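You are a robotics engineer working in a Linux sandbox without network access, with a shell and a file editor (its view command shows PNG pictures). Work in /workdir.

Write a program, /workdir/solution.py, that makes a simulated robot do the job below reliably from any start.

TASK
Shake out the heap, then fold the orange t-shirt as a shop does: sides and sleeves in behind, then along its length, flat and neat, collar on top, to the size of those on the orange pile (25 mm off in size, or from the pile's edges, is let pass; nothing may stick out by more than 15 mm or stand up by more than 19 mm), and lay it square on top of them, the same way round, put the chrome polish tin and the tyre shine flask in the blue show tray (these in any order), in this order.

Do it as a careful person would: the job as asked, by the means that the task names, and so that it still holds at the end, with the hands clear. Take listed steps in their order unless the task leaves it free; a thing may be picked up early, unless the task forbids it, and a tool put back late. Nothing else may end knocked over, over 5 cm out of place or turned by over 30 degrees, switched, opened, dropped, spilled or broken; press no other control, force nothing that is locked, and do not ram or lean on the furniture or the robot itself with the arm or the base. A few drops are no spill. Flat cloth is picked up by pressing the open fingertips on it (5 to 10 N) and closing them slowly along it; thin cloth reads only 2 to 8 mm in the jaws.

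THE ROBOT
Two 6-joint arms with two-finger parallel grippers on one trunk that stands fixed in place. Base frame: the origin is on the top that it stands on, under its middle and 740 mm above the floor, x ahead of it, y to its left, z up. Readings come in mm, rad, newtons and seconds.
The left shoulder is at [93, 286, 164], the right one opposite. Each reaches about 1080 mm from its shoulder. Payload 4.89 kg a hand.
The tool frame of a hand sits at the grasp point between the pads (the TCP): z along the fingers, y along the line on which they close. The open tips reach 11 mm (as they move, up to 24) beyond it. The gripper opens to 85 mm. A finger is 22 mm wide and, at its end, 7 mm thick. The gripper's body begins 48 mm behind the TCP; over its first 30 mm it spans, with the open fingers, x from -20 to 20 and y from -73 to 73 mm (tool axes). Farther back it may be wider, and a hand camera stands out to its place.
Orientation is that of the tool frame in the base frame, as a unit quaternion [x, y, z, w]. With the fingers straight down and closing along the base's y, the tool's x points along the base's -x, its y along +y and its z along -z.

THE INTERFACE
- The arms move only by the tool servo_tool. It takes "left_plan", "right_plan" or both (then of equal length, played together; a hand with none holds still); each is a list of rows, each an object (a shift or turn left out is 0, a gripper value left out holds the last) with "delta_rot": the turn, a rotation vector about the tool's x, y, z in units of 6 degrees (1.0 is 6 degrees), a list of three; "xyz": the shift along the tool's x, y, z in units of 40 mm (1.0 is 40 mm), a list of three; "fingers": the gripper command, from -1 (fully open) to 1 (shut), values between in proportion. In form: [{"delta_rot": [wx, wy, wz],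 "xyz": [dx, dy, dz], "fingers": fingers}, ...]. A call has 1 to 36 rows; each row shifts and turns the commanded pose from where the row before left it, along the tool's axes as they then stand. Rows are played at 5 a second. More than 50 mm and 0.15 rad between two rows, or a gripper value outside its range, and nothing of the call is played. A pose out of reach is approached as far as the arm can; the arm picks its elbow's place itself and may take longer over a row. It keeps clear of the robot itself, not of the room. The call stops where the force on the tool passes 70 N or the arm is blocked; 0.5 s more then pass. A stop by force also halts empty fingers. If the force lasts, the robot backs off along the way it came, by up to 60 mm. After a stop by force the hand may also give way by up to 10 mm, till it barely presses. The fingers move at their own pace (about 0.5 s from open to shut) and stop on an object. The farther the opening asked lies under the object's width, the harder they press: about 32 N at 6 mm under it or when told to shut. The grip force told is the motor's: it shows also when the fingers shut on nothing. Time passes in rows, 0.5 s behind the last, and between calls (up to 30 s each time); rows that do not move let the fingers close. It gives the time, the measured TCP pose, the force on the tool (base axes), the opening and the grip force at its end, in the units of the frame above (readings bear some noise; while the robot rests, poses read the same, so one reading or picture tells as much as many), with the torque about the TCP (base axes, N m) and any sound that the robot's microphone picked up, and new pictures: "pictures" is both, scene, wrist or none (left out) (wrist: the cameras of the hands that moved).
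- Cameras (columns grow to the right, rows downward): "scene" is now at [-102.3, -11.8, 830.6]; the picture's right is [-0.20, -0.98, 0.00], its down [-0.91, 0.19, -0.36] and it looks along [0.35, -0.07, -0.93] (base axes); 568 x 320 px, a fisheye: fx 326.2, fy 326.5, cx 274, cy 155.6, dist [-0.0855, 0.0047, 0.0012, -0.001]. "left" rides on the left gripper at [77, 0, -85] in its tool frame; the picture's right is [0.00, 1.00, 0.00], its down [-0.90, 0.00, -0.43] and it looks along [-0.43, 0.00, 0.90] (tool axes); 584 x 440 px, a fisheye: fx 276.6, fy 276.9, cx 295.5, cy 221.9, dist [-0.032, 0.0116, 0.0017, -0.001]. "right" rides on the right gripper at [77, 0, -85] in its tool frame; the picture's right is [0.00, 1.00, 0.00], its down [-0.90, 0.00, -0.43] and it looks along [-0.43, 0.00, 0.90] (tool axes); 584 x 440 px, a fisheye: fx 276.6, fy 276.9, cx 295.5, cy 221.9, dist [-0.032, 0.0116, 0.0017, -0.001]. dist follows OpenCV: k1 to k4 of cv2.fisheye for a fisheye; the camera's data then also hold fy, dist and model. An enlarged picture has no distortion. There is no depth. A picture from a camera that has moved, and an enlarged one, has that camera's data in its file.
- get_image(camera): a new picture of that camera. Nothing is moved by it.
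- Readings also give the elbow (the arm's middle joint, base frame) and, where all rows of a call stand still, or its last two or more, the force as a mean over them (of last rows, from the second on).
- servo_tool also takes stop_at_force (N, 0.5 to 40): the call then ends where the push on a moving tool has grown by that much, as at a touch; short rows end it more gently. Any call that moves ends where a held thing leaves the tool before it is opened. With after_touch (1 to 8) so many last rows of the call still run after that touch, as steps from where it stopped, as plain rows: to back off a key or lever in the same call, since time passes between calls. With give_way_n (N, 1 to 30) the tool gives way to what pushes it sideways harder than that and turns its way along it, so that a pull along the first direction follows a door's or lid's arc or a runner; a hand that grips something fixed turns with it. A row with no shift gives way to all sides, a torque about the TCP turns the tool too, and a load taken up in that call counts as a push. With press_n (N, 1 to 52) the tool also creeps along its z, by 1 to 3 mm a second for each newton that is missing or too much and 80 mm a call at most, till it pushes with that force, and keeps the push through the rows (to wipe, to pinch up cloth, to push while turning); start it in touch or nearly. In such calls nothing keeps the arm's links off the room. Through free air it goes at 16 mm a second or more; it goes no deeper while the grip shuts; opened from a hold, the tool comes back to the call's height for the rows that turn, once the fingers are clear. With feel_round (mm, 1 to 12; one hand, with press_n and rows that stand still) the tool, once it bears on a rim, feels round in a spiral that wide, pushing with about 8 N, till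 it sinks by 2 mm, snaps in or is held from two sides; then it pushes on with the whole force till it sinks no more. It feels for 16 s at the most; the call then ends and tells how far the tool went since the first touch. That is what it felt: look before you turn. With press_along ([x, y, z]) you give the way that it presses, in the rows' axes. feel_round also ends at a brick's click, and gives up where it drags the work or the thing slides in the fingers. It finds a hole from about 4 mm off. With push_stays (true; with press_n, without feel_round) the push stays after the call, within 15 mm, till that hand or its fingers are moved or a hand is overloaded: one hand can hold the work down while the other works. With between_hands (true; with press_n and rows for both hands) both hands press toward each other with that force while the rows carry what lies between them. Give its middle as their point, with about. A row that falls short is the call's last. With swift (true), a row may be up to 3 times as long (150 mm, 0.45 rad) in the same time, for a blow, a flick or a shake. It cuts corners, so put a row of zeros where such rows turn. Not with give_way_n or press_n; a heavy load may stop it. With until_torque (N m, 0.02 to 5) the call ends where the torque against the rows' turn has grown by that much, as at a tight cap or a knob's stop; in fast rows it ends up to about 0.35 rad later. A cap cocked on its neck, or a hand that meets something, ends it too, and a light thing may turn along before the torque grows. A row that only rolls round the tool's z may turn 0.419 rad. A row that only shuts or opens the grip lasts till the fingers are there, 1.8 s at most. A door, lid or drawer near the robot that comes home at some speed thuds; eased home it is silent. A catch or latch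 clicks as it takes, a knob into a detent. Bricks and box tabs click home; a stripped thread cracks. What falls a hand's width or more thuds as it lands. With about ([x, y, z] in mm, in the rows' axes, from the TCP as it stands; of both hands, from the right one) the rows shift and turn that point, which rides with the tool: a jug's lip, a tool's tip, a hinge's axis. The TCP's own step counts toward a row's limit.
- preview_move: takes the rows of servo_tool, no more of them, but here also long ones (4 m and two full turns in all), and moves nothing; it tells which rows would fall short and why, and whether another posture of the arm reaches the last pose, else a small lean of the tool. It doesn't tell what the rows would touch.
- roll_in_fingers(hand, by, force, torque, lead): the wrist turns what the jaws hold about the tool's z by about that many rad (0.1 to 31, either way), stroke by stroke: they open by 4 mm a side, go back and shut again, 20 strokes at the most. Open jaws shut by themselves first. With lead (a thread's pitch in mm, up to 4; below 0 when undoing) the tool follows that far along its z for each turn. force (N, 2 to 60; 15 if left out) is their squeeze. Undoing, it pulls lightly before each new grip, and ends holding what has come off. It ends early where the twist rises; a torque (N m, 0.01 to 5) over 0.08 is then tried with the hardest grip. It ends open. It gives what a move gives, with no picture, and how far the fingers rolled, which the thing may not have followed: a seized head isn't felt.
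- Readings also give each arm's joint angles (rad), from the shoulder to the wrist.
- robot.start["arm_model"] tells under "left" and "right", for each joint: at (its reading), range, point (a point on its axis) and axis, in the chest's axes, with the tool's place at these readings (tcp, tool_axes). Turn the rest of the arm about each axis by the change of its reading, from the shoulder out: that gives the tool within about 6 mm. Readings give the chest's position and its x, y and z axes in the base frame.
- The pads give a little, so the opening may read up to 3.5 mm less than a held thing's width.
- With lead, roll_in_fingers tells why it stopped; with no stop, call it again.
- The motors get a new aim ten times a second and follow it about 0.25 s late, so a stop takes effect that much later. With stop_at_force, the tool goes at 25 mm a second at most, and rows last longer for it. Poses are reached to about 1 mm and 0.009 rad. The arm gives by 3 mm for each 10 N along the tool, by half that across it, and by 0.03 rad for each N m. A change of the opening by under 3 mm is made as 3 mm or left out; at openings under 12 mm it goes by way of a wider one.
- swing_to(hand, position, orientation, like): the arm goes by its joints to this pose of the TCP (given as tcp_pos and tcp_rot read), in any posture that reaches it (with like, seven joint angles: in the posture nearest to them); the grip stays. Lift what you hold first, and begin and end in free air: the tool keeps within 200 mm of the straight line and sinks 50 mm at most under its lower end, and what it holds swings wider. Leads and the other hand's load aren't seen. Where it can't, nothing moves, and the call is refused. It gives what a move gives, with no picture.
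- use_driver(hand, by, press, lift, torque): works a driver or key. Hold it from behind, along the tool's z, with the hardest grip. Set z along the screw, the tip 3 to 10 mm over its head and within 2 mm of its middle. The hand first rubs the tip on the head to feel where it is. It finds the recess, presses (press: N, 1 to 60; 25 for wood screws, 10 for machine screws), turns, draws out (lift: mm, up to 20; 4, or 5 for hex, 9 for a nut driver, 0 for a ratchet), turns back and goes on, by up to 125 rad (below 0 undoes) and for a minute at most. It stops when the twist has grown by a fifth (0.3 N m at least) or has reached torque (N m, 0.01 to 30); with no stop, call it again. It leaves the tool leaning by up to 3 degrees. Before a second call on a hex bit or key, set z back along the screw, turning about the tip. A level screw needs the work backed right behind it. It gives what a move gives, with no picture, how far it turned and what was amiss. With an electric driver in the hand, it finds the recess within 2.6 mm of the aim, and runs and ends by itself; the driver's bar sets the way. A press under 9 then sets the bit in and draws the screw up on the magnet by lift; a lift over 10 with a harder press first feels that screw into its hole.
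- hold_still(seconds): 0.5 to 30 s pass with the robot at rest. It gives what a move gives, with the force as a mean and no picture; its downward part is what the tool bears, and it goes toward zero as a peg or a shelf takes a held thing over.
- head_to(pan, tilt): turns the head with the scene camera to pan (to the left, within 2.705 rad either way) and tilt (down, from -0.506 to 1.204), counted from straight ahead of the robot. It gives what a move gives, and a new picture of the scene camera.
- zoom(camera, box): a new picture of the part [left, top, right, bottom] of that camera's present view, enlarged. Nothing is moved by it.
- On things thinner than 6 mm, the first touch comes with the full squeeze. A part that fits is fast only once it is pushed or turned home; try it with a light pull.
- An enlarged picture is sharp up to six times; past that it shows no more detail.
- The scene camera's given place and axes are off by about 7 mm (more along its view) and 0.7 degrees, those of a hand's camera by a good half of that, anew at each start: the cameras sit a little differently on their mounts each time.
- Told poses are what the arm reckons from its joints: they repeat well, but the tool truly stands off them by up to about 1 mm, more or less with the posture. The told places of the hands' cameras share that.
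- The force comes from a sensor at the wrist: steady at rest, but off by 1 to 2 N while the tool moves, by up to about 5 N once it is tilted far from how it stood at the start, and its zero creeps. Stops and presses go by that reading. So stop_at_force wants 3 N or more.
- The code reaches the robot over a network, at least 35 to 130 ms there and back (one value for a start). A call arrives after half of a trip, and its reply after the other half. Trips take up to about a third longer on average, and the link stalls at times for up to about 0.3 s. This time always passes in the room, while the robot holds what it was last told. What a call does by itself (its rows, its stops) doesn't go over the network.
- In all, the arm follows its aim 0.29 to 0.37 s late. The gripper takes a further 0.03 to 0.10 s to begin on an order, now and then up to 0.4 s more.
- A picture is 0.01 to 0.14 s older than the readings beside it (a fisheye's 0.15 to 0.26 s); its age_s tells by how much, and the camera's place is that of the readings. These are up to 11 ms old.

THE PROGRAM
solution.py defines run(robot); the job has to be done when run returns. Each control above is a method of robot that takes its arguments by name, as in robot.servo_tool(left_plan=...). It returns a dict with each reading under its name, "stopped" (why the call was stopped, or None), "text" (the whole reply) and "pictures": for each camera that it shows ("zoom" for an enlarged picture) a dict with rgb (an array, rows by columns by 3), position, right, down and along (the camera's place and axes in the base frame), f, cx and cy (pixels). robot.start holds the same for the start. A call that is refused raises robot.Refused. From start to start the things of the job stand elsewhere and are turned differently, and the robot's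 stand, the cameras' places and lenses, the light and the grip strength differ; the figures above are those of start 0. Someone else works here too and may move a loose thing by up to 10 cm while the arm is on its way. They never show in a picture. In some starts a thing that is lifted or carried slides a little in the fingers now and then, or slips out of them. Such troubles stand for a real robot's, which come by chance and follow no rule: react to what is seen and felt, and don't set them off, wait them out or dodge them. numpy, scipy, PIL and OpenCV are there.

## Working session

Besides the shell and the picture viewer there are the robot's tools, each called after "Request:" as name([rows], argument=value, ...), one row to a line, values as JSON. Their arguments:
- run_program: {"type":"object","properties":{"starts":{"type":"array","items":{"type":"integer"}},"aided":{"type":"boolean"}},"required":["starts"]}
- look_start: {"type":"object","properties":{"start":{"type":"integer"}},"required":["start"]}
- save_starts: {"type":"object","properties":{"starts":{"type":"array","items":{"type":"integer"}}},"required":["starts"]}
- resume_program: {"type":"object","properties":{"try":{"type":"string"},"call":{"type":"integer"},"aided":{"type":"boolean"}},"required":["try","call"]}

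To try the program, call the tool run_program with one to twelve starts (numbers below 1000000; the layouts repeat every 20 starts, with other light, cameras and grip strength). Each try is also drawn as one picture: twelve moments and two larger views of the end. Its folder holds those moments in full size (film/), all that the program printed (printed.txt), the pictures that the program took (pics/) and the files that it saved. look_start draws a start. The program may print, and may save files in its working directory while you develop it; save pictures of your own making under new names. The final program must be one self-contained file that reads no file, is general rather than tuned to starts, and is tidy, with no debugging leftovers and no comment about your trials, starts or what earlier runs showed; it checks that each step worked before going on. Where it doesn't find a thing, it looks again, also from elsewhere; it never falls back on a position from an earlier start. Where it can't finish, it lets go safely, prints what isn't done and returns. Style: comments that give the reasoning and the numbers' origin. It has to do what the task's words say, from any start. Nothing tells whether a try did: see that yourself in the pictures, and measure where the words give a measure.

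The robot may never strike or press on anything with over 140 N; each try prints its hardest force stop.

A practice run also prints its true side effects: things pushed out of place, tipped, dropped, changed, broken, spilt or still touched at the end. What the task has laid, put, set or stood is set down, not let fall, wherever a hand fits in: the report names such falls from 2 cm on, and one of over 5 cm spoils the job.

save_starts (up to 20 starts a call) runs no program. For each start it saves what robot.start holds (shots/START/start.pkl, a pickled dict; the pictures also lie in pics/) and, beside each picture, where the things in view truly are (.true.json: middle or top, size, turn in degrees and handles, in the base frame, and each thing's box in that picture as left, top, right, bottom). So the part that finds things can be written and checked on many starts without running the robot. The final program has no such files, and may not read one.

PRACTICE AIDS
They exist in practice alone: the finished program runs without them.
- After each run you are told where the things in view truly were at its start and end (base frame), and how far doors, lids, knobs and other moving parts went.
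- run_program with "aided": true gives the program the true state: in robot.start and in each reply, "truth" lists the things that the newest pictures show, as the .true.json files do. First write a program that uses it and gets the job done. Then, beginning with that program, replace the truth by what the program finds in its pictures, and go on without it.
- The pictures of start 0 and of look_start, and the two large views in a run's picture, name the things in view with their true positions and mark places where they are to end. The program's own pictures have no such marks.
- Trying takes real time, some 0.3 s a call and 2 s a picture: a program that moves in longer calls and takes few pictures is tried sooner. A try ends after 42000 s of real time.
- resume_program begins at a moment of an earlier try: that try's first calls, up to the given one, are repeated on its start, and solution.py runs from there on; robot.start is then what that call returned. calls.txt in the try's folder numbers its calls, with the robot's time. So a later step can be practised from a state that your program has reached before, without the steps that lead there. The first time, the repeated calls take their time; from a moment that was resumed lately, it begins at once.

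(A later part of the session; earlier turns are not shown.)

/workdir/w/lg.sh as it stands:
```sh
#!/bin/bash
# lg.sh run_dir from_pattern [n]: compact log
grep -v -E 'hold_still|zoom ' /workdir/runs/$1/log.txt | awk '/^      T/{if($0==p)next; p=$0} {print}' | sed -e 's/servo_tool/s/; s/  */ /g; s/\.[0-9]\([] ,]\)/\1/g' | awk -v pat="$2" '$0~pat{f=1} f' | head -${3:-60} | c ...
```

View /workdir/w/t1.png

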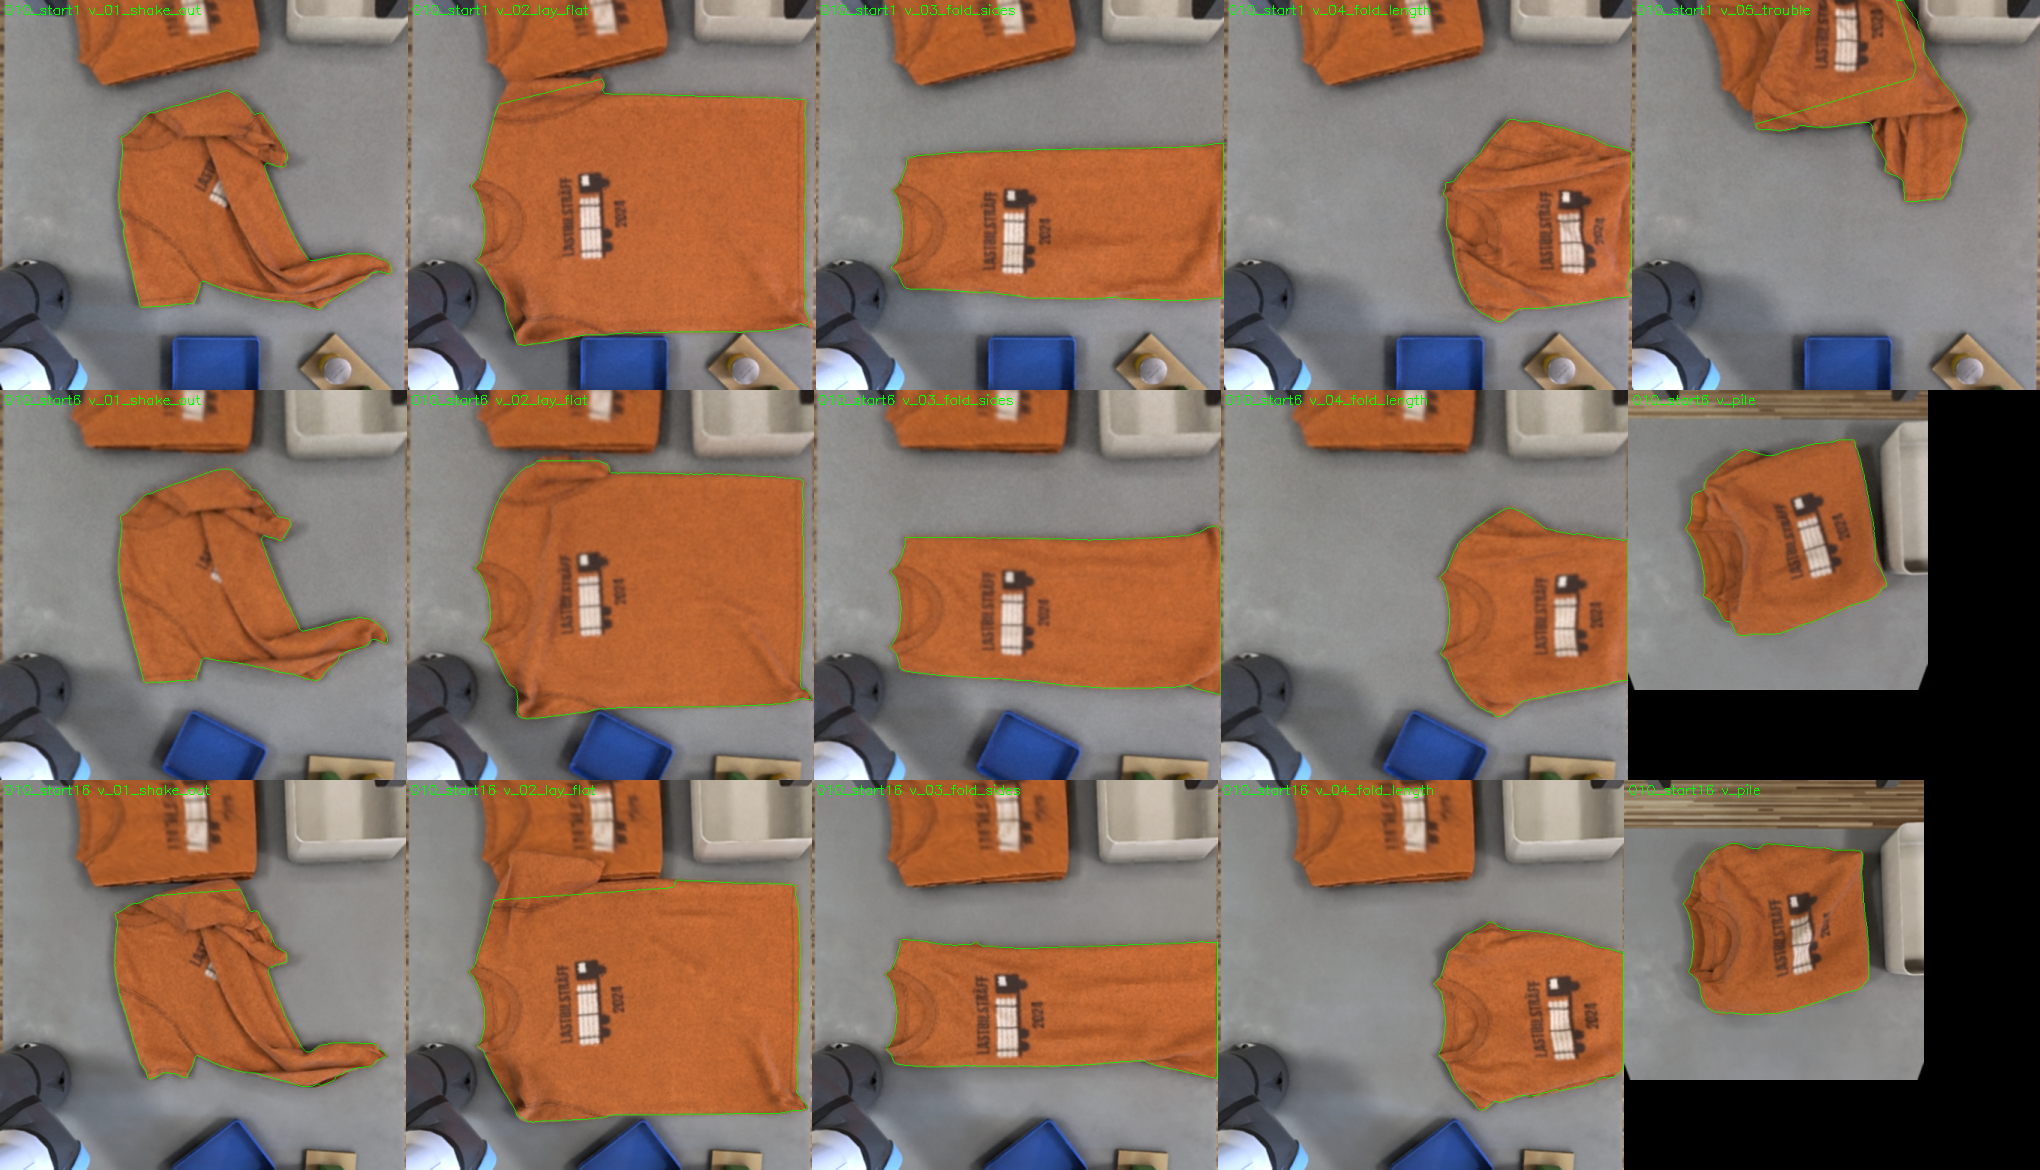

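View /workdir/w/t.png

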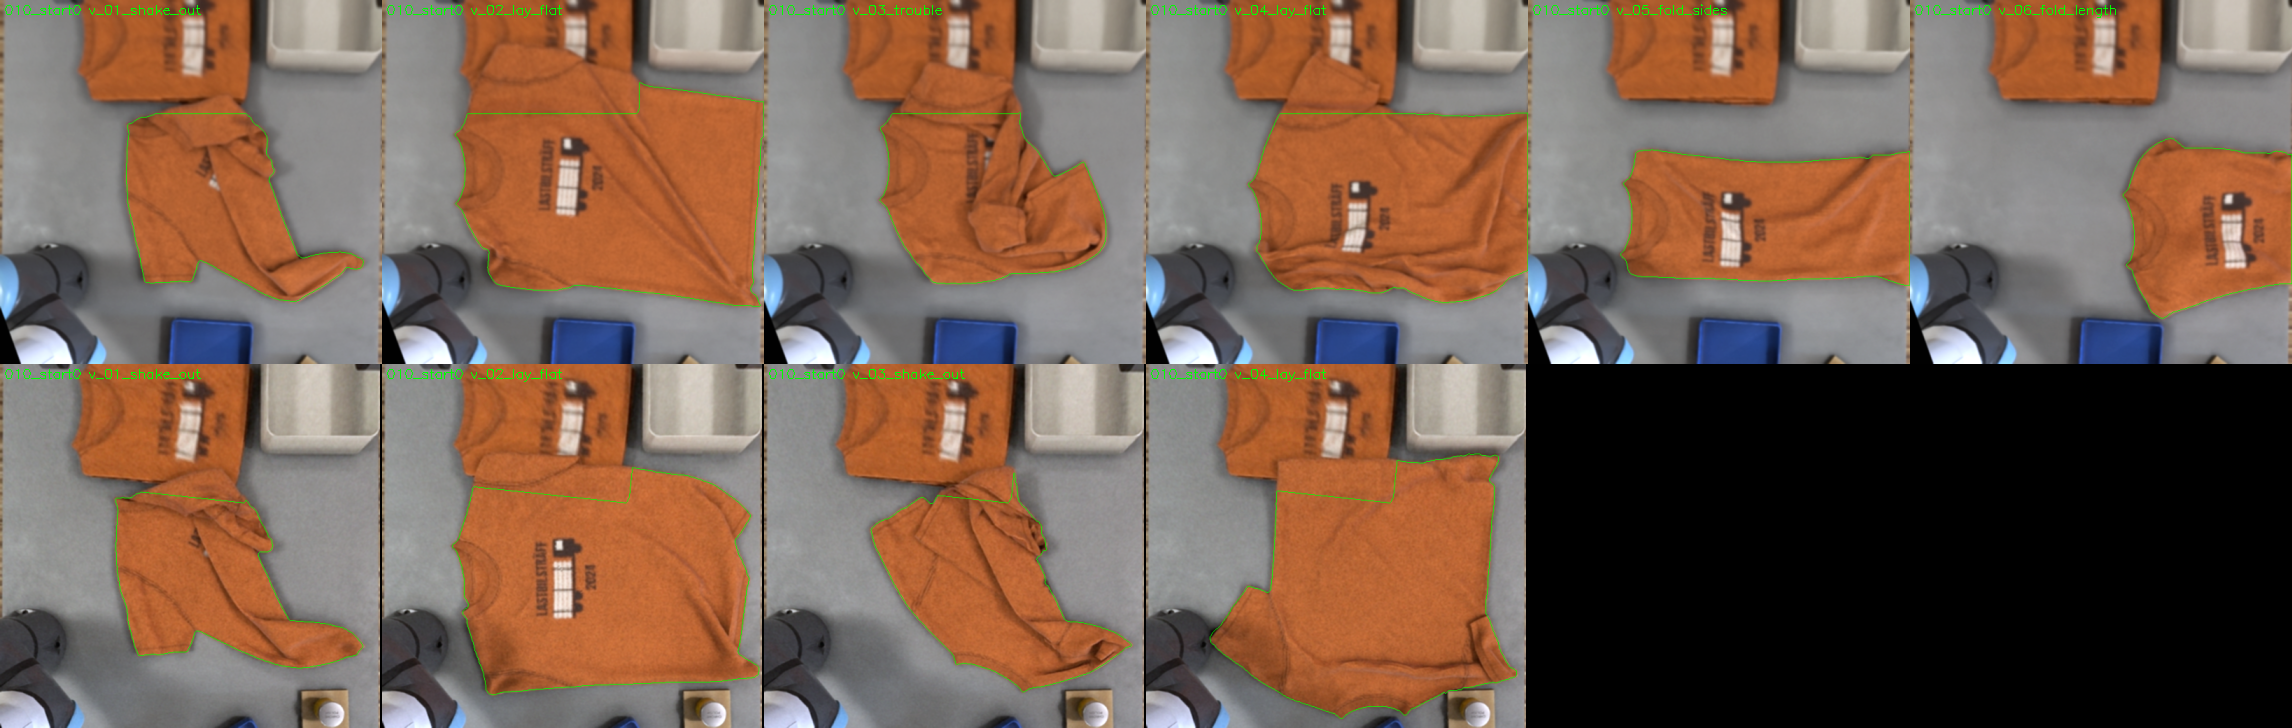

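```bash
cd /workdir
for n in 7 6 16 1; do echo START $n; W=200 w/lg.sh 010_start$n '== fold_sides' 62 | grep -v -E '^(print|as_fo|FORC|== find|.*-> )' | cut -c1-175; done | head -150
```

```text
START 7
== fold_sides ([686 127. ], [ 637 -469]) min 39.6
 39 s 6 wall 2 t=88 | L [685 127 57] y-89 l0 w40 g0 F[-0 -0 0] | R [ 635 -469 53] y89 l0 w40 g0 F[0 0 0. ] 
 40 s 2 wall 17 t=89 | L [687 127 2] y-89 l0 w40 g0 F[-1 0 4] | R [ 637 -470 3] y89 l0 w40 g0 F[-0 0 3] 
 T [[344, -490, 5], [711, -494, 2], [786, 8, 1], [427, 34, 10]] [539, 158, 2] 0.78 45.0
 41 s 7 wall 115 t=92 | L [686 127 4. ] y-89 l0 w3 g37 F[-0 0 0] | R [ 637 -469 4] y89 l0 w4 g37 F[ 0 -0. -0] 
 T [[342, -491, 6], [692, -493, 2], [785, 8, 1], [433, 36, 6]] [554, 161, 2] 0.77 44.0
== strip_site (616.62535943751) min 41.9
 42 s 19 wall 199 t=98 | L [339 123. 289] y-90 l24 w3 g36 F[ 0 0 -0] | R [ 340. -492. 290.] y90 l0 w3 g36 F[ 0 0 -0] 
 T [[450, -510, -3], [348, -506, 222], [370, 46, 101], [595, 8, 4]] [361, 153, 159] 0.37 307.0
 T [[450, -510, -3], [349, -507, 222], [368, 46, 101], [595, 8, 4]] [361, 153, 159] 0.37 307.0
 44 s 15 wall 145 t=102 | L [665 124 55] y-89 l0 w40 g0 F[-0 0 -0] | R [ 662 -495 52] y89 l6 w40 g0 F[-0 0 -0] 
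 T [[457, -506, 0], [583, -510, 2], [473, 39, 5], [617, 12, 1]] [515, 153, 2] 0.51 38.0
 45 s 7 wall 6 t=105 | L [ 502 -128 621] y0 l0 w84 g0 F[-0. -0 -0] | R [ 60 -482 391. ] y45 l0 w85 g0 F[ 0 0 -0] 
== fold_length (Blob(Box([ 520 -162] -0.4deg 289x669) area 173002 fill 0.89), Box([ 526 -161] -0.5deg 263x668)) min 47.9
 49 s 6 wall 2 t=109 | L [ 650 -180 58. ] y-90 l5 w60 g0 F[ 0 0 -0] | R [ 399 -178 55] y89 l5 w60 g0 F[-0 0 0] 
 50 s 2 wall 21 t=110 | L [ 650 -180 3] y-90 l5 w60 g0 F[-0 1 4] | R [ 400 -179 4] y89 l6 w60 g0 F[0 0 2] 
 T [[457, -506, 1], [583, -509, 2], [473, 39, 5], [617, 12, 1]] [515, 153, 2] 0.51 38.0
 51 s 9 wall 445 t=120 | L [ 621 -179 7] y-90 l27 w4 g3 F[1 0 0] | R [ 426 -178 6] y89 l27 w3 g36 F[0 0 1] 
 T [[455, -502, 2], [582, -504, 3], [472, 35, 5], [617, 10, 1]] [513, 149, 2] 0.49 37.0
 52 s 8 wall 147 t=123 | L [ 622 -111 332. ] y-90 l40 w3 g36 F[ 0 0 -0] | R [ 427 -108 332] y89 l40 w3 g36 F[ 0 0 -1] 
 T [[404, -134, 5], [626, -117, 26], [575, -86, 78], [477, -120, 54]] [509, -66, 28] 0.13 348.0
 T [[404, -133, 5], [630, -120, 26], [576, -84, 77], [480, -117, 54]] [509, -62, 28] 0.13 348.0
 54 s 7 wall 112 t=126 | L [ 619 -340 159] y-90 l32 w3 g37 F[0 0 0] | R [ 423 -338 158] y88 l32 w3 g36 F[ 0 0 -1] 
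 T [[400, -165, 10], [642, -181, 2], [581, -204, 8], [481, -202, 8]] [511, -104, 2] 0.26 176.0
 56 s 12 wall 150 t=129 | L [ 647 -477 57] y-90 l5 w60 g0 F[-0 0. -0] | R [ 397 -475 58] y89 l5 w60 g0 F[ 0 0 -0] 
 T [[390, -194, 11], [640, -210, 5], [581, -232, 8], [480, -228, 8]] [503, -144, 2] 0.32 51.0
 57 s 7 wall 8 t=131 | L [ 498 -130. 620] y0 l0 w84 g0 F[-0 0 -0] | R [ 60 -479 389] y44 l0 w85 g0 F[ 0 0 -0] 
 T [[390, -194, 11], [640, -210, 5], [581, -232, 8], [480, -228, 8]] [503, -144, 2] 0.32 52.0
== stack (Box([ 515 -310] 2.0deg 313x370)) min 63.0
== slide_pile (Box([862 -37] 9.0deg 286x372)) min 63.0
 61 s 9 wall 2 t=136 | L [1126 1 76] y4 l0 w84 g0 F[-0 0 -0] 
 62 s 15 wall 5 t=139 | L [1035 3 88] y9 l0 w84 g0 F[ 0 -0. -0] 
 63 s 4 wall 2 t=141 | L [880 -36 440] y0 l0 w84 g0 F[ 0. 0 -0] | R [ 59 -480 390. ] y44 l0 w85 g0 F[ 0 0 -0] 
 66 s 8 wall 2 t=145 | L [ 664 -250 62] y-88 l12 w60 g0 F[ 0 0 -0] | R [ 359 -260 61. ] y-87 l11 w60 g0 F[-0 0 -0] 
 67 s 2 wall 34 t=146 | L [ 666 -250 7] y-88 l12 w60 g0 F[-0 0 3] | R [ 360. -261 7] y-87 l11 w60 g1 F[-1. 0 4] 
 T [[391, -196, 10], [640, -209, 2], [581, -232, 9], [480, -228, 8]] [503, -144, 2] 0.32 50.0
 68 s 8 wall 190 t=149 | L [ 643. -251 8] y-88 l27 w9 g36 F[-0 -0 3. ] | R [ 384 -259 9] y-87 l27 w7 g25 F[ 0 -0 2] 
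 T [[386, -192, 13], [629, -209, 2], [582, -233, 7], [478, -225, 7]] [504, -144, 2] 0 50.0
 69 s 12 wall 205 t=153 | L [ 830 -233 314] y-74 l19 w8 g35 F[ 0 0 -1] | R [ 573 -267 312] y-91 l43 w6 g24 F[ 1 1 -2] 
 T [[547, -211, 334], [820, -190, 309], [773, -209, 281], [655, -205, 293]] [673, -164, 278] 0.17 366.0
 T [[548, -210, 334], [820, -190, 309], [773, -209, 281], [655, -205, 292]] [673, -164, 278] 0.17 366.0
 71 s 14 wall 167 t=157 | L [1001 -49 135. ] y-67 l30 w8 g34 F[ 1 0 -0] | R [ 749 -105 133] y-84 l48 w6 g24 F[ 1 1 -2] 
 T [[712, -57, 144], [986, -7, 138], [939, -27, 106], [822, -40, 107]] [837, -1, 98] 0.25 181.0
 73 s 15 wall 153 t=161 | L [1006 43 93] y-77 l12 w60 g0 F[ 0 0 -0] | R [707 -22 101] y-78 l27 w60 g0 F[ 0 0 -1. ] 
 T [[707, 44, 43], [965, 78, 41], [919, 44, 45], [803, 23, 43]] [825, 76, 41] 0.29 86.0
== return_pile () min 76.1
 75 s 9 wall 2 t=164 | L [886 -43 440. ] y0 l0 w85 g0 F[ 0 -0. -0] | R [ 61 -483. 390] y45 l0 w85 g0 F[ 0 -0. 0] 
== slide_pile (Box([951 -27] 4.4deg 286x372)) min 76.1
START 6
== fold_sides ([658 142], [ 671 -456. ]) min 27.3
 39 s 7 wall 3 t=71 | L [655 143 54] y-89 l0 w39 g0 F[ 0 -0 -0] | R [ 673 -458 51] y-7 l8 w40 g0 F[-0 -0 0] 
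 40 s 2 wall 17 t=72 | L [657 142 2] y-89 l0 w39 g0 F[ 0 -1 2] | R [ 677 -456 3] y-6 l9 w40 g0 F[-0 -0 2] 
 T [[319, -486, 22], [767, -475, 3], [800, 47, 1], [373, 39, 1]] [515, 157, 2] 0.85 46.0
 41 s 7 wall 141 t=76 | L [658 142 4] y-89 l0 w2 g43 F[-0 -0 0. ] | R [ 677. -456 5] y-7 l8 w3 g44 F[-0 -0 -0] 
 T [[309, -490, 17], [758, -488, 2], [800, 48, 2], [375, 39, 1]] [534, 166, 2] 0.86 44.0
== strip_site (616.2321812070378) min 30.0
 42 s 20 wall 208 t=82 | L [317 123 289] y-89 l23 w2 g44 F[-0 -1 -1] | R [ 317 -488 290] y-7 l0 w3 g44 F[ 0. 0 -0] 
 T [[354, -511, -17], [341, -516, 237], [344, 30, 98], [543, -10, 5]] [334, 146, 160] 0 307.0
 T [[354, -511, -17], [340, -515, 237], [342, 30, 98], [543, -10, 5]] [333, 145, 160] 0 307.0
 44 s 16 wall 148 t=86 | L [641 124 55] y-90 l0 w39 g0 F[-0 -0 -0] | R [ 641 -490 54] y-6 l2 w40 g0 F[ 0 -0 -0] 
 T [[383, -513, -11], [622, -504, 1], [465, 20, 14], [572, -11, 1]] [501, 149, 2] 0.56 35.0
 45 s 7 wall 7 t=89 | L [ 500 -127 621] y0 l0 w85 g0 F[-0 -0 -0] | R [ 58 -481 387] y44 l0 w85 g0 F[ 0 0 -0] 
== fold_length (Blob(Box([ 498 -163] 0.0deg 337x661) area 188885 fill 0.85), Box([ 499 -163] -1.5deg 292x662)) min 36.2
 49 s 6 wall 2 t=93 | L [ 638 -189 57] y-91 l5 w60 g0 F[ 0 -0 0] | R [ 351 -180 57] y88 l5 w60 g0 F[0 0 0] 
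 50 s 2 wall 21 t=94 | L [ 637 -188. 3] y-91 l6 w60 g0 F[-0 1 3] | R [ 351 -180 3] y88 l5 w60 g0 F[-0 0 2] 
 51 s 9 wall 354 t=102 | L [ 609 -187 6] y-91 l26 w4 g4 F[ 0 -0 -0] | R [ 378 -181 6] y88 l27 w3 g44 F[-0 -0 0] 
 T [[383, -512, -10], [621, -503, 1], [465, 16, 13], [572, -13, 1]] [501, 146, 2] 0.54 34.0
 52 s 7 wall 121 t=105 | L [615 -37 272] y-91 l40 w3 g44 F[ 1. -1. -0] | R [382 -31 273] y88 l40 w3 g43 F[-0 -1 -0] 
 T [[397, -138, 2], [621, -102, 1], [602, -21, 10], [400, -32, 7]] [491, 85, 2] 0.21 286.0
 T [[397, -138, 2], [621, -102, 1], [600, -25, 10], [399, -28, 7]] [491, 85, 2] 0.21 286.0
 54 s 8 wall 126 t=108 | L [ 606 -339 133] y-91 l32 w3 g44 F[ 1 -1 0] | R [ 375 -333 131] y88 l32 w3 g43 F[-0 -0 0] 
 T [[397, -171, 2], [629, -171, 1], [613, -153, 2], [398, -151, 14]] [493, -64, 2] 0.31 149.0
 56 s 11 wall 142 t=112 | L [ 628 -477 56] y-91 l5 w60 g0 F[-0 -0 -0] | R [ 344. -470. 57] y88 l5 w60 g0 F[ 0 -0. -0] 
 T [[392, -226, 2], [634, -231, 1], [616, -216, 5], [393, -214, 16]] [489, -136, 2] 0.36 47.0
 57 s 7 wall 2 t=115 | L [ 498 -130 620] y0 l0 w85 g0 F[ 0 -0 -0] | R [ 60. -478 390] y44 l0 w85 g0 F[ 0 0 -0] 
== stack (Box([ 495 -306] 0.1deg 345x376)) min 49.2
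== slide_pile (Box([874 -18] 12.3deg 286x372)) min 49.2
 61 s 9 wall 2 t=119 | L [1133 33 81] y0 l0 w85 g0 F[ 0 -0 -0] 
 62 s 16 wall 4 t=123 | L [1039 61 90] y12 l0 w85 g0 F[-0 -0 -0] 
 63 s 4 wall 2 t=124 | L [892 -18 439] y0 l0 w85 g0 F[-0 -0 -0] | R [ 60 -481. 390. ] y45 l0 w85 g0 F[ 0 0 -0] 
 66 s 8 wall 2 t=128 | L [ 661 -238 62] y-90 l12 w60 g0 F[-0 -0 -0] | R [ 326 -237 63. ] y-90 l12 w60 g0 F[-0 -0 0] 
 67 s 2 wall 31 t=129 | L [ 665 -237 8] y-89 l11 w60 g0 F[0 0 4] | R [ 325 -238 9] y-89 l11 w60 g2 F[-1 0 7] 
 T [[392, -226, 1], [634, -233, 1], [615, -216, 1], [393, -212, 15]] [489, -136, 2] 0.36 46.0
 68 s 8 wall 455 t=137 | L [ 640 -238 10] y-90 l27 w9 g43 F[-0 -0 5] | R [ 349 -238 10] y-90 l27 w8 g21 F[ 0 -1 4] 
 T [[399, -228, 1], [635, -232, 1], [619, -217, 1], [392, -212, 14]] [489, -138, 2] 0.34 46.0
 69 s 13 wall 200 t=140 | L [ 838 -205 329] y-74 l20 w8 g41 F[ 0 -0 -2] | R [ 550 -241 328] y-91 l42 w7 g19 F[-0 -0 -1] 
 T [[563, -194, 297], [844, -195, 317], [823, -181, 311], [588, -206, 325]] [671, -148, 267] 0.17 364.0
 T [[562, -193, 297], [844, -195, 316], [823, -181, 311], [588, -206, 325]] [671, -149, 267] 0.17 364.0
 71 s 15 wall 248 t=144 | L [1022 -7 133] y-65 l30 w8 g39 F[-0. -0 -0] | R [740 -79 134] y-82 l48 w7 g17 F[-0 -0 -1] 
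 T [[745, -30, 101], [1027, 6, 121], [1003, 18, 119], [776, -39, 126]] [844, 34, 77] 0.28 166.0
 T [[745, -30, 101], [1027, 6, 121], [1003, 18, 119], [776, -40, 126]] [844, 33, 77] 0.28 166.0
 73 s 15 wall 197 t=148 | L [1023 85 93] y-75 l12 w59 g0 F[ 0 -0 -0] | R [694. 1 101] y-75 l26 w60 g0 F[-0 -1. -0] 
 T [[743, 47, 41], [1004, 99, 26], [973, 93, 45], [760, 40, 64]] [830, 89, 41] 0.32 97.0
== return_pile () min 68.6
 75 s 9 wall 3 t=151 | L [893 -20 440] y0 l0 w85 g0 F[-0 -0 -0] | R [ 61 -482 389] y45 l0 w85 g0 F[ 0 -0 -0] 
== put_in_tray (find_flask, 44, 55, 52, 1) min 68.7
== locate (find_tray, [ 183 -241], 260) min 68.7
START 16
== fold_sides ([628 146], [ 640 -453. ]) min 24.5
 39 s 6 wall 2 t=67 | L [625 148 58] y-90 l0 w40 g0 F[-0 0 0] | R [ 640 -452 55] y89 l0 w40 g0 F[ 0 0 -0] 
 40 s 2 wall 18 t=68 | L [629 146 2] y-89 l0 w40 g0 F[-1 0 6] | R [ 640 -453 3] y90 l0 w40 g0 F[0. 1. 2] 
 T [[281, -489, 10], [722, -460, 2], [741, 68, 40], [356, 42, 1]] [486, 168, 2] 0.86 65.0
 41 s 5 wall 110 t=71 | L [628 146 2] y-90 l0 w2 g36 F[-0 -0 6] | R [ 641. -453 3] y90 l0 w2 g35 F[-1 1. 4] 
 T [[278, -496, 6], [706, -465, 3], [736, 69, 40], [357, 42, 1]] [499, 173, 2] 0.86 64.0
== strip_site (617.760390371668) min 26.7
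 42 s 19 wall 167 t=76 | L [310 128 279] y-90 l24 w2 g35 F[ 1 -1 0] | R [ 310 -490 278] y89 l0 w2 g36 F[ 0 0 -0] 
 T [[396, -513, 1], [323, -494, 202], [330, 49, 73], [563, 13, 6]] [336, 152, 147] 0.33 295.0
 T [[396, -513, 1], [325, -495, 202], [332, 49, 73], [563, 13, 6]] [337, 151, 147] 0.33 295.0
 44 s 15 wall 157 t=80 | L [619 127 55] y-90 l0 w40 g0 F[-1 0 0] | R [ 618 -489 52] y89 l0 w40 g0 F[ 0 0 -0] 
 T [[426, -514, -2], [537, -491, 3], [412, 45, 5], [602, 13, 1]] [477, 153, 2] 0.48 29.0
 45 s 7 wall 6 t=83 | L [ 502 -131. 620] y0 l0 w85 g0 F[-0 0 0] | R [ 61 -479 392] y45 l0 w85 g0 F[-0 0 0. ] 
== fold_length (Blob(Box([ 481 -161] -0.4deg 272x664) area 158708 fill 0.88), Box([ 488. -161] 0.0deg 243x662)) min 32.3
 49 s 6 wall 2 t=86 | L [ 603. -181 57] y-89 l5 w60 g0 F[-0 -0 0] | R [ 368 -182. 56] y90 l5 w60 g0 F[ 0 0 -0] 
 50 s 2 wall 21 t=87 | L [ 603 -182. 3] y-89 l5 w60 g0 F[-1 0 3] | R [ 371 -181 4] y90 l5 w60 g1 F[-0 1. 5] 
 51 s 7 wall 131 t=90 | L [ 575 -181 3] y-90 l27 w3 g35 F[ 1 -0 2] | R [ 399 -182 5] y90 l27 w2 g35 F[0 1. 3] 
 T [[426, -512, -1], [538, -489, 3], [412, 42, 5], [602, 11, 1]] [474, 151, 2] 0.46 29.0
 52 s 9 wall 105 t=93 | L [ 575 -123 352] y-89 l40 w3 g36 F[ 2 -0 0] | R [ 400 -124 351] y89 l39 w2 g35 F[ 1 0 -1] 
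 T [[334, -163, 19], [588, -131, 59], [572, -52, 71], [431, -115, 52]] [481, -105, 34] 0.12 365.0
 T [[346, -164, 18], [587, -136, 58], [570, -47, 73], [439, -121, 54]] [482, -98, 34] 0.12 365.0
 54 s 7 wall 93 t=95 | L [ 574 -340 157] y-90 l32 w3 g35 F[ 2 -0 1] | R [ 399 -340. 157. ] y90 l32 w2 g35 F[ 1. 1 -0] 
 T [[324, -184, 2], [592, -183, 3], [590, -143, 1], [446, -156, 1]] [486, -102, 2] 0.25 173.0
 56 s 12 wall 139 t=99 | L [ 604 -474 57] y-89 l5 w60 g0 F[-0 0 0] | R [ 370 -474 58] y90 l5 w60 g0 F[0 0 0] 
 T [[312, -221, 2], [588, -211, 3], [582, -172, 4], [436, -197, 1]] [463, -136, 2] 0.33 47.0
 57 s 7 wall 9 t=101 | L [ 499 -129 620] y0 l0 w85 g0 F[-0 0 0] | R [ 60 -479 389] y44 l0 w84 g0 F[0 0 0] 
== stack (Box([ 471 -305. ] 1.8deg 318x376)) min 40.9
== slide_pile (Box([851. -15] 10.2deg 286x372)) min 40.9
 61 s 8 wall 2 t=105 | L [1035 116 81] y4 l0 w85 g0 F[-0 -0 0] 
 62 s 12 wall 4 t=108 | L [1005 128 89. ] y10 l0 w85 g0 F[ 0 -0 0] 
 63 s 5 wall 2 t=110 | L [867 -15 439] y0 l0 w85 g0 F[-1 0 0] | R [ 59 -480 390] y44 l0 w84 g0 F[0 0 0] 
 66 s 8 wall 2 t=113 | L [ 621 -232 63] y-88 l12 w60 g0 F[ 0 0 -0] | R [ 314 -242 61] y-87 l12 w60 g0 F[0 0 0] 
 67 s 2 wall 26 t=115 | L [ 625 -232 7] y-88 l12 w60 g0 F[0 0 3] | R [ 313 -241 7] y-88 l12 w60 g1 F[-0 1 4] 
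 T [[310, -221, 2], [588, -211, 2], [580, -171, 1], [436, -197, 1]] [463, -136, 2] 0.33 47.0
 68 s 6 wall 404 t=122 | L [ 601 -233 7. ] y-87 l27 w10 g33 F[0 0 9] | R [ 337 -241 6] y-88 l27 w8 g16 F[0 0 5] 
 T [[334, -214, 7], [585, -211, 2], [576, -172, 1], [433, -197, 1]] [460, -136, 2] 0.32 46.0
 69 s 13 wall 188 t=125 | L [ 792 -208 328] y-76 l26 w9 g29 F[ 1 -0 0] | R [ 532 -231 327. ] y-93 l42 w7 g12 F[1 0 0] 
 T [[530, -210, 343], [789, -182, 313], [786, -147, 311], [597, -146, 284]] [640, -132, 283] 0.16 371.0
 T [[529, -209, 343], [788, -183, 313], [786, -146, 311], [596, -146, 283]] [639, -132, 282] 0.17 371.0
 71 s 13 wall 196 t=129 | L [978 -23 144] y-71 l37 w9 g27 F[ 2 -1 0] | R [714 -53 135] y-90 l43 w7 g12 F[2 1 1] 
 ! left hand out of reach, approached as far as the arm can: row 13 (row 13: the arm would meet the other arm; short by 13 mm and 0.035 rad)
 T [[710, -33, 151], [972, 3, 129], [969, 39, 131], [779, 18, 83]] [820, 45, 93] 0.26 186.0
 T [[710, -33, 151], [972, 3, 129], [969, 38, 131], [780, 18, 83]] [820, 45, 92] 0.26 186.0
 73 s 14 wall 301 t=133 | L [985 77 92] y-81 l12 w60 g0 F[ 0 -1 0] | R [677 30 101] y-81 l24 w60 g0 F[0 0 0] 
 T [[684, 62, 35], [942, 93, 46], [940, 107, 40], [784, 54, 40]] [807, 117, 41] 0.31 87.0
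== return_pile () min 60.1
 75 s 9 wall 17 t=135 | L [985. 77 190] y-81 l12 w84 g0 F[ 0 -0 1. ] | R [677 30 162] y-81 l28 w85 g0 F[ 1 0 -0] 
 ! right hand out of reach, approached as far as the arm can: row 1 (row 1: the arm would meet the other arm; short by 27 mm and 0.035 rad)
START 1
== fold_sides ([638. 146], [ 653 -463]) min 31.7
 39 s 6 wall 4 t=79 | L [639 147 57] y-89 l0 w39 g0 F[ 0 0 -0] | R [ 656 -464 57. ] y-7 l4 w40 g0 F[ 0 -0 -0] 
```

```bash
cd /workdir; cat sim/cl.py sim/ops.py; nproc; free -g | head -2; which gcc g++ clang; python3 -c "import numba" ; python3 -c "import mujoco"; sed -n 1,60p sim/t8.py
```

```text
"""Rough own cloth model (mm, s, unit vertex mass) to screen fold paths."""
import numpy as np, cv2, time, scipy.sparse as sp, pickle
from scipy.spatial import Delaunay, cKDTree
from scipy.spatial.transform import Rotation as Rot
G=9810.
HALF=[(229,0),(229,415),(291,395),(352,515),(85,650),(75,665),(40,648)]
POLY=np.array(HALF+[(0,645)]+[(-x,y) for x,y in HALF[::-1]],np.float32)
def mesh(h):
    B=[]
    for a,b in zip(POLY,np.roll(POLY,-1,0)):
        n=max(1,int(round(np.linalg.norm(b-a)/h))); B+=[a+(b-a)*i/n for i in range(n)]
    I=[(x,y+(i%2)*h/2) for i,x in enumerate(np.arange(-30,31)*h*0.866) for y in np.arange(0,50)*h]
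    I=[p for p in I if cv2.pointPolygonTest(POLY,(float(p[0]),float(p[1])),True)>0.55*h]
    P=np.vstack([B,I]).astype(float); rs=np.random.RandomState(0)
    T=Delaunay(P+rs.randn(*P.shape)*0.01).simplices
    def ar(t): a,b=P[t[1]]-P[t[0]],P[t[2]]-P[t[0]]; return abs(a[0]*b[1]-a[1]*b[0])/2
    return P,np.array([t for t in T if cv2.pointPolygonTest(POLY,tuple(map(float,P[t].mean(0))),True)>1 and ar(t)>10])
def dot(a,b): return np.einsum('ij,ij->i',a,b)
def cross(a,b): return np.stack([a[:,1]*b[:,2]-a[:,2]*b[:,1],a[:,2]*b[:,0]-a[:,0]*b[:,2],a[:,0]*b[:,1]-a[:,1]*b[:,0]],1)
class Sim:
    def __init__(s,h=17,c=16,mu=0.6,muc=0.5,th=3.5,k=6e5,dt=6e-4):
        s.P,s.T=P,T=mesh(h); n=s.n=len(P); s.h=h; s.mu,s.muc,s.th,s.k,s.dt=mu,muc,th,k,dt
        E={}
        for t in T:
            for i in range(3): E.setdefault(tuple(sorted((t[i],t[(i+1)%3]))),[]).append(t[(i+2)%3])
        e=np.array(list(E)); s.e=e; m=len(e); s.L=np.linalg.norm(P[e[:,0]]-P[e[:,1]],axis=1)
        s.D=sp.csr_matrix((np.r_[np.ones(m),-np.ones(m)],(np.r_[np.arange(m),np.arange(m)],np.r_[e[:,0],e[:,1]])),(m,n)); s.Dt=s.D.T.tocsr()
        def cot(o,a,b): a,b=P[a]-P[o],P[b]-P[o]; return a@b/abs(a[0]*b[1]-a[1]*b[0])
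        rows=[];cols=[];vals=[];r=0
        for (a,b),o in E.items():
            if len(o)<2: continue
            c1,c2,c3,c4=cot(a,b,o[0]),cot(a,b,o[1]),cot(b,a,o[0]),cot(b,a,o[1])
            l2=((P[a]-P[b])**2).sum(); A=l2/2*(1/(c1+c3)+1/(c2+c4))
            K=np.array([c3+c4,c1+c2,-c1-c3,-c2-c4])*np.sqrt(1/A)
            rows+=[r]*4; cols+=[a,b,o[0],o[1]]; vals+=list(K); r+=1
        K=sp.csr_matrix((vals,(rows,cols)),(r,n)); area=cv2.contourArea(POLY)/n
        s.Q=(K.T@K).tocsr()*(G/area*c**3)
        s.X=np.c_[P,np.full(n,1.5)]; s.V=np.zeros((n,3)); s.boxes=[]; s.grips={}; s.t=0; s.shots=[]
        s.cen=P[T].mean(1); s.age=99; s.sgn={}
    def broad(s):
        X=s.X; C=X[s.T].mean(1); M=cKDTree(X).sparse_distance_matrix(cKDTree(C),s.h*0.62+s.th+6,output_type='ndarray')
        i,j=M['i'],M['j']; ok=((s.P[i]-s.cen[j])**2).sum(1)>(1.9*s.h)**2; i,j=i[ok],j[ok]
        t=s.T[j]; a=X[t[:,0]]; e1=X[t[:,1]]-a; e2=X[t[:,2]]-a; N=cross(e1,e2); A=np.sqrt(dot(N,N))+1e-9; N/=A[:,None]; d=X[i]-a
        w1=dot(cross(d,e2),N)/A; w2=dot(cross(e1,d),N)/A; W=np.stack([1-w1-w2,w1,w2],1); h=dot(d,N)
        ok=(W.min(1)>-0.2)&(np.abs(h)<s.th+7); i,j,t,N,W,h=i[ok],j[ok],t[ok],N[ok],W[ok],h[ok]
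        W=np.maximum(W,0); W/=W.sum(1)[:,None]; key=i*10000+j; sg=np.sign(h)
        if len(s.sgn) and len(s.sgn[0]):
            k0,s0=s.sgn; p=np.clip(np.searchsorted(k0,key),0,len(k0)-1); old=(k0[p]==key)&(np.abs(h)<s.th*0.7); sg=np.where(old,s0[p],sg)
        o=np.argsort(key); s.sgn=(key[o],sg[o]); s.N=N*sg[:,None]; m=len(i); r=np.arange(m)
        s.C=sp.csr_matrix((np.r_[np.ones(m),-W.T.ravel()],(np.tile(r,4),np.r_[i,t.T.ravel()])),(m,s.n)); s.Ct=s.C.T.tocsr(); s.age=0
    def sub(s):
        X,V,dt=s.X,s.V,s.dt
        if s.age>=8: s.broad()
        s.age+=1
        d=s.D@X; l=np.sqrt(dot(d,d)); d/=l[:,None]
        F=-(s.Dt@(d*(s.k*(l-s.L)+120*dot(s.D@V,d))[:,None]))-s.Q@(X+0.0005*V); F[:,2]-=G; F-=3.0*V
        if s.C.shape[0]:
            pen=s.th-dot(s.C@X,s.N); rv=s.C@V; vn=dot(rv,s.N); fn=np.where(pen>0,np.maximum(0,3e4*pen-40*vn),0)
            vt=rv-vn[:,None]*s.N; sp_=np.sqrt(dot(vt,vt))+1e-9
            F+=s.Ct@(s.N*fn[:,None]-vt*(np.minimum(s.muc*fn/sp_,220))[:,None])
        V+=F*dt
        z=X[:,2]+V[:,2]*dt; floor=np.full(s.n,1.5); 
        for (x0,x1,y0,y1,top) in s.boxes:
            g=np.stack([X[:,0]-x0,x1-X[:,0],X[:,1]-y0,y1-X[:,1]],1); k=g.argmin(1); ins=g.min(1)
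            on=(ins>0)&(X[:,2]>top-3); floor[on]=top+1.5
            side=(ins>0)&~on; 
            if side.any():
                nn=np.array([[-1,0,0],[1,0,0],[0,-1,0],[0,1,0.]])[k[side]]; X[side]+=nn*ins[side,None]; V[side]-=nn*np.minimum(0,dot(V[side],nn))[:,None]
        J=np.maximum(0,floor-z)/dt; V[:,2]+=np.minimum(J,300+np.maximum(0,-V[:,2])); vt=np.hypot(V[:,0],V[:,1])+1e-9
        V[:,:2]*=np.maximum(0,1-s.mu*J/vt)[:,None]
        for g in s.grips.values(): V[g['i']]=(g['goal']-X[g['i']])/dt
        X+=V*dt; s.t+=dt
    def wait(s,t):
        for g in s.grips.values(): g['goal']=s.X[g['i']].copy()
        for _ in range(int(t/s.dt)): s.sub()
    def pinch(s,spec,w=45,top_only=False):
        """spec: name -> (xy, closing direction angle). Folds what lies between the tips up into a ridge."""
        for h,(p,a) in spec.items():
            y=np.array([np.cos(a),np.sin(a),0]); x=np.array([-y[1],y[0],0]); p=np.array([p[0],p[1],0.]); d=s.X-p
            i=np.where((np.abs(d@x)<12)&(np.abs(d@y)<w/2))[0]; z0=s.X[i,2].min(); b=d[i]@y; dz=np.minimum(s.X[i,2]-z0,12); p[2]=z0
            tgt=p+np.outer(d[i]@x,x)+np.outer(np.sign(b)*np.minimum(np.abs(b),2+dz*0.8),y); tgt[:,2]=z0+dz+(w/2-np.abs(b))*0.9
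            s.grips[h]=dict(i=i,a=s.X[i].copy(),b=tgt,p=p,R=Rot.identity(),loc=tgt-p)
        n=int(0.4/s.dt)
        for k in range(1,n+1):
            for g in s.grips.values():
                if 'a' in g: g['goal']=g['a']+(g['b']-g['a'])*k/n
            s.sub()
        for g in s.grips.values(): g.pop('a',None)
    def clamp(s,spec,r=14):
        for h,p in spec.items():
            i=np.where(np.abs(s.X[:,:2]-p[:2]).max(1)<r)[0]; p=np.array([p[0],p[1],s.X[i,2].min()])
            s.grips[h]=dict(i=i,p=p,R=Rot.identity(),loc=s.X[i]-p,goal=s.X[i].copy())
    def move(s,goal,speed=240,rot=None):
        p0={h:s.grips[h]['p'].copy() for h in goal}; R0={h:s.grips[h]['R'] for h in goal}
        n=max(1,int(max(max(np.linalg.norm(np.array(goal[h])-p0[h]) for h in goal)/speed,0.15)/s.dt)); A={}
        for h in goal:
            g=s.grips[h]; R1=R0[h] if rot is None else (rot[h] if isinstance(rot,dict) else rot); w=(R1*R0[h].inv()).as_rotvec()
            A[h]=(Rot.from_rotvec(np.outer(np.arange(1,n+1)/n,w))*R0[h]).as_matrix(); g['R']=R1
        for k in range(n):
            for h in goal:
                g=s.grips[h]; g['p']=p0[h]+(np.array(goal[h])-p0[h])*(k+1)/n; g['goal']=g['p']+g['loc']@A[h][k].T
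            s.sub()
    def release(s,t=0.7): s.grips={}; s.wait(t)
    def at(s,x,y): return s.X[np.argmin(((s.P-[x,y])**2).sum(1))]
    def save(s,f): pickle.dump((s.X,s.V,s.sgn),open(f,'wb'))
    def load(s,f): s.X,s.V,s.sgn=pickle.load(open(f,'rb')); s.age=99; s.grips={}
    def draw(s,text='',az=0,el=90,c=None,sc=0.55,size=(400,400)):
        az,el=np.radians([az,el]); f=np.array([-np.sin(az)*np.cos(el),np.cos(az)*np.cos(el),-np.sin(el)]); r=np.array([np.cos(az),np.sin(az),0]); d=np.cross(f,r)
        c=(s.X.max(0)+s.X.min(0))/2 if c is None else np.array(c,float); im=np.full((size[1],size[0],3),150,np.uint8)
        pr=lambda X:(np.stack([(X-c)@r*sc+size[0]/2,(X-c)@d*sc+size[1]/2],-1)*16).astype(np.int32)
        for (x0,x1,y0,y1,top) in s.boxes: cv2.polylines(im,[pr(np.array([[x0,y0,top],[x1,y0,top],[x1,y1,top],[x0,y1,top]],float))],True,(0,0,0),1,cv2.LINE_AA,4)
        Q=pr(s.X); t=s.X[s.T]; N=cross(t[:,1]-t[:,0],t[:,2]-t[:,0]); N/=np.linalg.norm(N,axis=1)[:,None]
        a,b=s.P[s.T[:,1]]-s.P[s.T[:,0]],s.P[s.T[:,2]]-s.P[s.T[:,0]]; N*=np.sign(a[:,0]*b[:,1]-a[:,1]*b[:,0])[:,None]; Lt=-f+0.6*r-0.5*d; Lt/=np.linalg.norm(Lt)
        for j in np.argsort(-(t.mean(1)@f)):
            front=N[j]@f<0; col=np.array([40,120,250] if front else [230,150,60.])
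            if abs(s.cen[j,0])>229: col=col*[1,1.5,1]
            cv2.fillConvexPoly(im,Q[s.T[j]],tuple(map(float,np.clip(col*(0.3+0.7*abs(N[j]@Lt)),0,255))),8,4)
        for g in s.grips.values(): cv2.circle(im,tuple(map(int,pr(g['p'])//16)),4,(0,0,0),-1)
        cv2.putText(im,text,(4,14),0,0.45,(0,0,0),1); s.shots.append(im)
    def info(s):
        e=np.ptp(s.X,axis=0); return '%dx%d top %d mean %d'%(e[0],e[1],s.X[:,2].max(),s.X[:,2].mean())
def sheet(a,cols,f='/workdir/w/t.png'):
    h,w=a[0].shape[:2]; W=np.zeros(((len(a)+cols-1)//cols*h,cols*w,3),np.uint8)
    for i,x in enumerate(a): W[i//cols*h:i//cols*h+h,i%cols*w:i%cols*w+w]=x
    cv2.imwrite(f,W)
from cl import *
Z=np.array([0,0,1.]); X=np.array([1.,0,0]); Y=np.array([0,1.,0])
def tuck(s,sg,xf,w=40,H=225,over=30):
    L=s.at(sg*xf,612)[:2].copy(); R=s.at(sg*xf,15)[:2].copy(); L[0]=R[0]=s.at(0,300)[0]+sg*xf
    s.pinch({'L':(L,0),'R':(R,0)},w); o=sg*X; L=s.grips['L']['p']+5*Y; R=s.grips['R']['p']-5*Y
    two=lambda t,z:{'L':L+o*t+z*Z,'R':R+o*t+z*Z}
    s.move(two(-30,45)); s.move(two(-(H-35),H)); s.move(two(-20,30)); s.move(two(over,4)); s.release()
def edges(s,y):
    m=np.abs(s.X[:,1]-y)<12; return s.X[m,0].min(),s.X[m,0].max()
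def arc(s,a,b,hf=0.42,n=8,speed=240,zend=6,rot=None):
    """a,b: hand->point; half-ellipse"""
    for i in range(1,n+1):
        t=np.pi*i/n
        s.move({h:a[h]+(b[h]-a[h])*(1-np.cos(t))/2+Z*(np.sin(t)*hf*np.linalg.norm(b[h]-a[h])+zend*i/n) for h in a},speed)
def side_over(s,sg,xf=139,loop=22):
    x0=s.at(0,300)[0]; tip=s.at(sg*335,505).copy(); hem=s.at(sg*215,14).copy()
    s.pinch({'L':(tip[:2],0),'R':(hem[:2],0)},40); a={h:s.grips[h]['p'].copy() for h in 'LR'}
    b={h:np.array([x0+sg*(2*xf+loop)-(a[h][0]-x0),a[h][1],a[h][2]]) for h in a}
    arc(s,a,b,zend=10); s.release()
def press(s,spec,layers,r=(13,13),z0=0,depth=99):
    """press a patch flat and clamp it"""
    top=z0+1.5+(layers-1)*s.th+1; n=int(0.35/s.dt)
    for k in range(n):
        for p in spec.values():
            m=(np.abs(s.X[:,0]-p[0])<r[0]+4)&(np.abs(s.X[:,1]-p[1])<r[1]+4); c=top+max(0,40*(1-k/n*1.3))
            z=s.X[:,2]+s.V[:,2]*s.dt; o=m&(z>c); s.V[o,2]=np.maximum((c-s.X[o,2])/s.dt,-250); s.V[o,:2]*=0.5
        s.sub()
    for h,p in spec.items():
        i=np.where((np.abs(s.X[:,0]-p[0])<r[0])&(np.abs(s.X[:,1]-p[1])<r[1]))[0]; q=np.array([p[0],p[1],z0+1.5])
        s.grips[h]=dict(i=i,p=q,R=Rot.identity(),loc=s.X[i]-q,goal=s.X[i].copy())
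    return {h:s.grips[h]['p'].copy() for h in spec}
def rx(d): return Rot.from_euler('x',d,degrees=True)
def ry(d): return Rot.from_euler('y',d,degrees=True)
2
               total        used        free      shared  buff/cache   available
Mem:               3           0           3           0           0           3
from ops import *
import sys
h=int(sys.argv[1]); out=[]
for (mu,muc,a,b) in [(0.6,0.5,0,0),(0.6,0.5,40,0),(0.6,0.5,40,20),(0.4,0.8,40,0)]:
    s=Sim(h,mu=mu,muc=muc); xf=135
    s.pinch({'L':(np.array([xf,612.]),0),'R':(np.array([xf,15.]),0)},40)
    L=s.grips['L']['p']+4*Y; R=s.grips['R']['p']-4*Y
    two=lambda t,z:{'L':L+X*t+z*Z,'R':R+X*t+z*Z}
    s.move(two(-60,120),400); s.move(two(-120,330),400); s.move(two(-50,500),400); s.wait(0.5); s.draw('hang',az=90,el=20)
    s.move(two(-270-a,250-b)); s.draw('rev',az=0,el=5)
    s.move(two(-120,110)); s.draw('mid',az=0,el=5); s.move(two(-20,25)); s.move(two(20,4)); s.release()
    t='%s %s'%((mu,muc,a,b),s.info()); print(t,[tuple(np.round(edges(s,y)).astype(int).tolist()) for y in (20,200,400,580)],s.at(-229,0).round(),s.at(229,0).round(),flush=True)
    s.draw(t); s.draw('',el=-90); out+=s.shots
pickle.dump(out,open(f'sh{h}.pkl','wb'))which: no gcc in (/usr/local/sbin:/usr/local/bin:/usr/sbin:/usr/bin:/sbin:/bin)
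which: no g++ in (/usr/local/sbin:/usr/local/bin:/usr/sbin:/usr/bin:/sbin:/bin)
which: no clang in (/usr/local/sbin:/usr/local/bin:/usr/sbin:/usr/bin:/sbin:/bin)
Traceback (most recent call last):
  File "<string>", line 1, in <module>
    import numba
ModuleNotFoundError: No module named 'numba'
```

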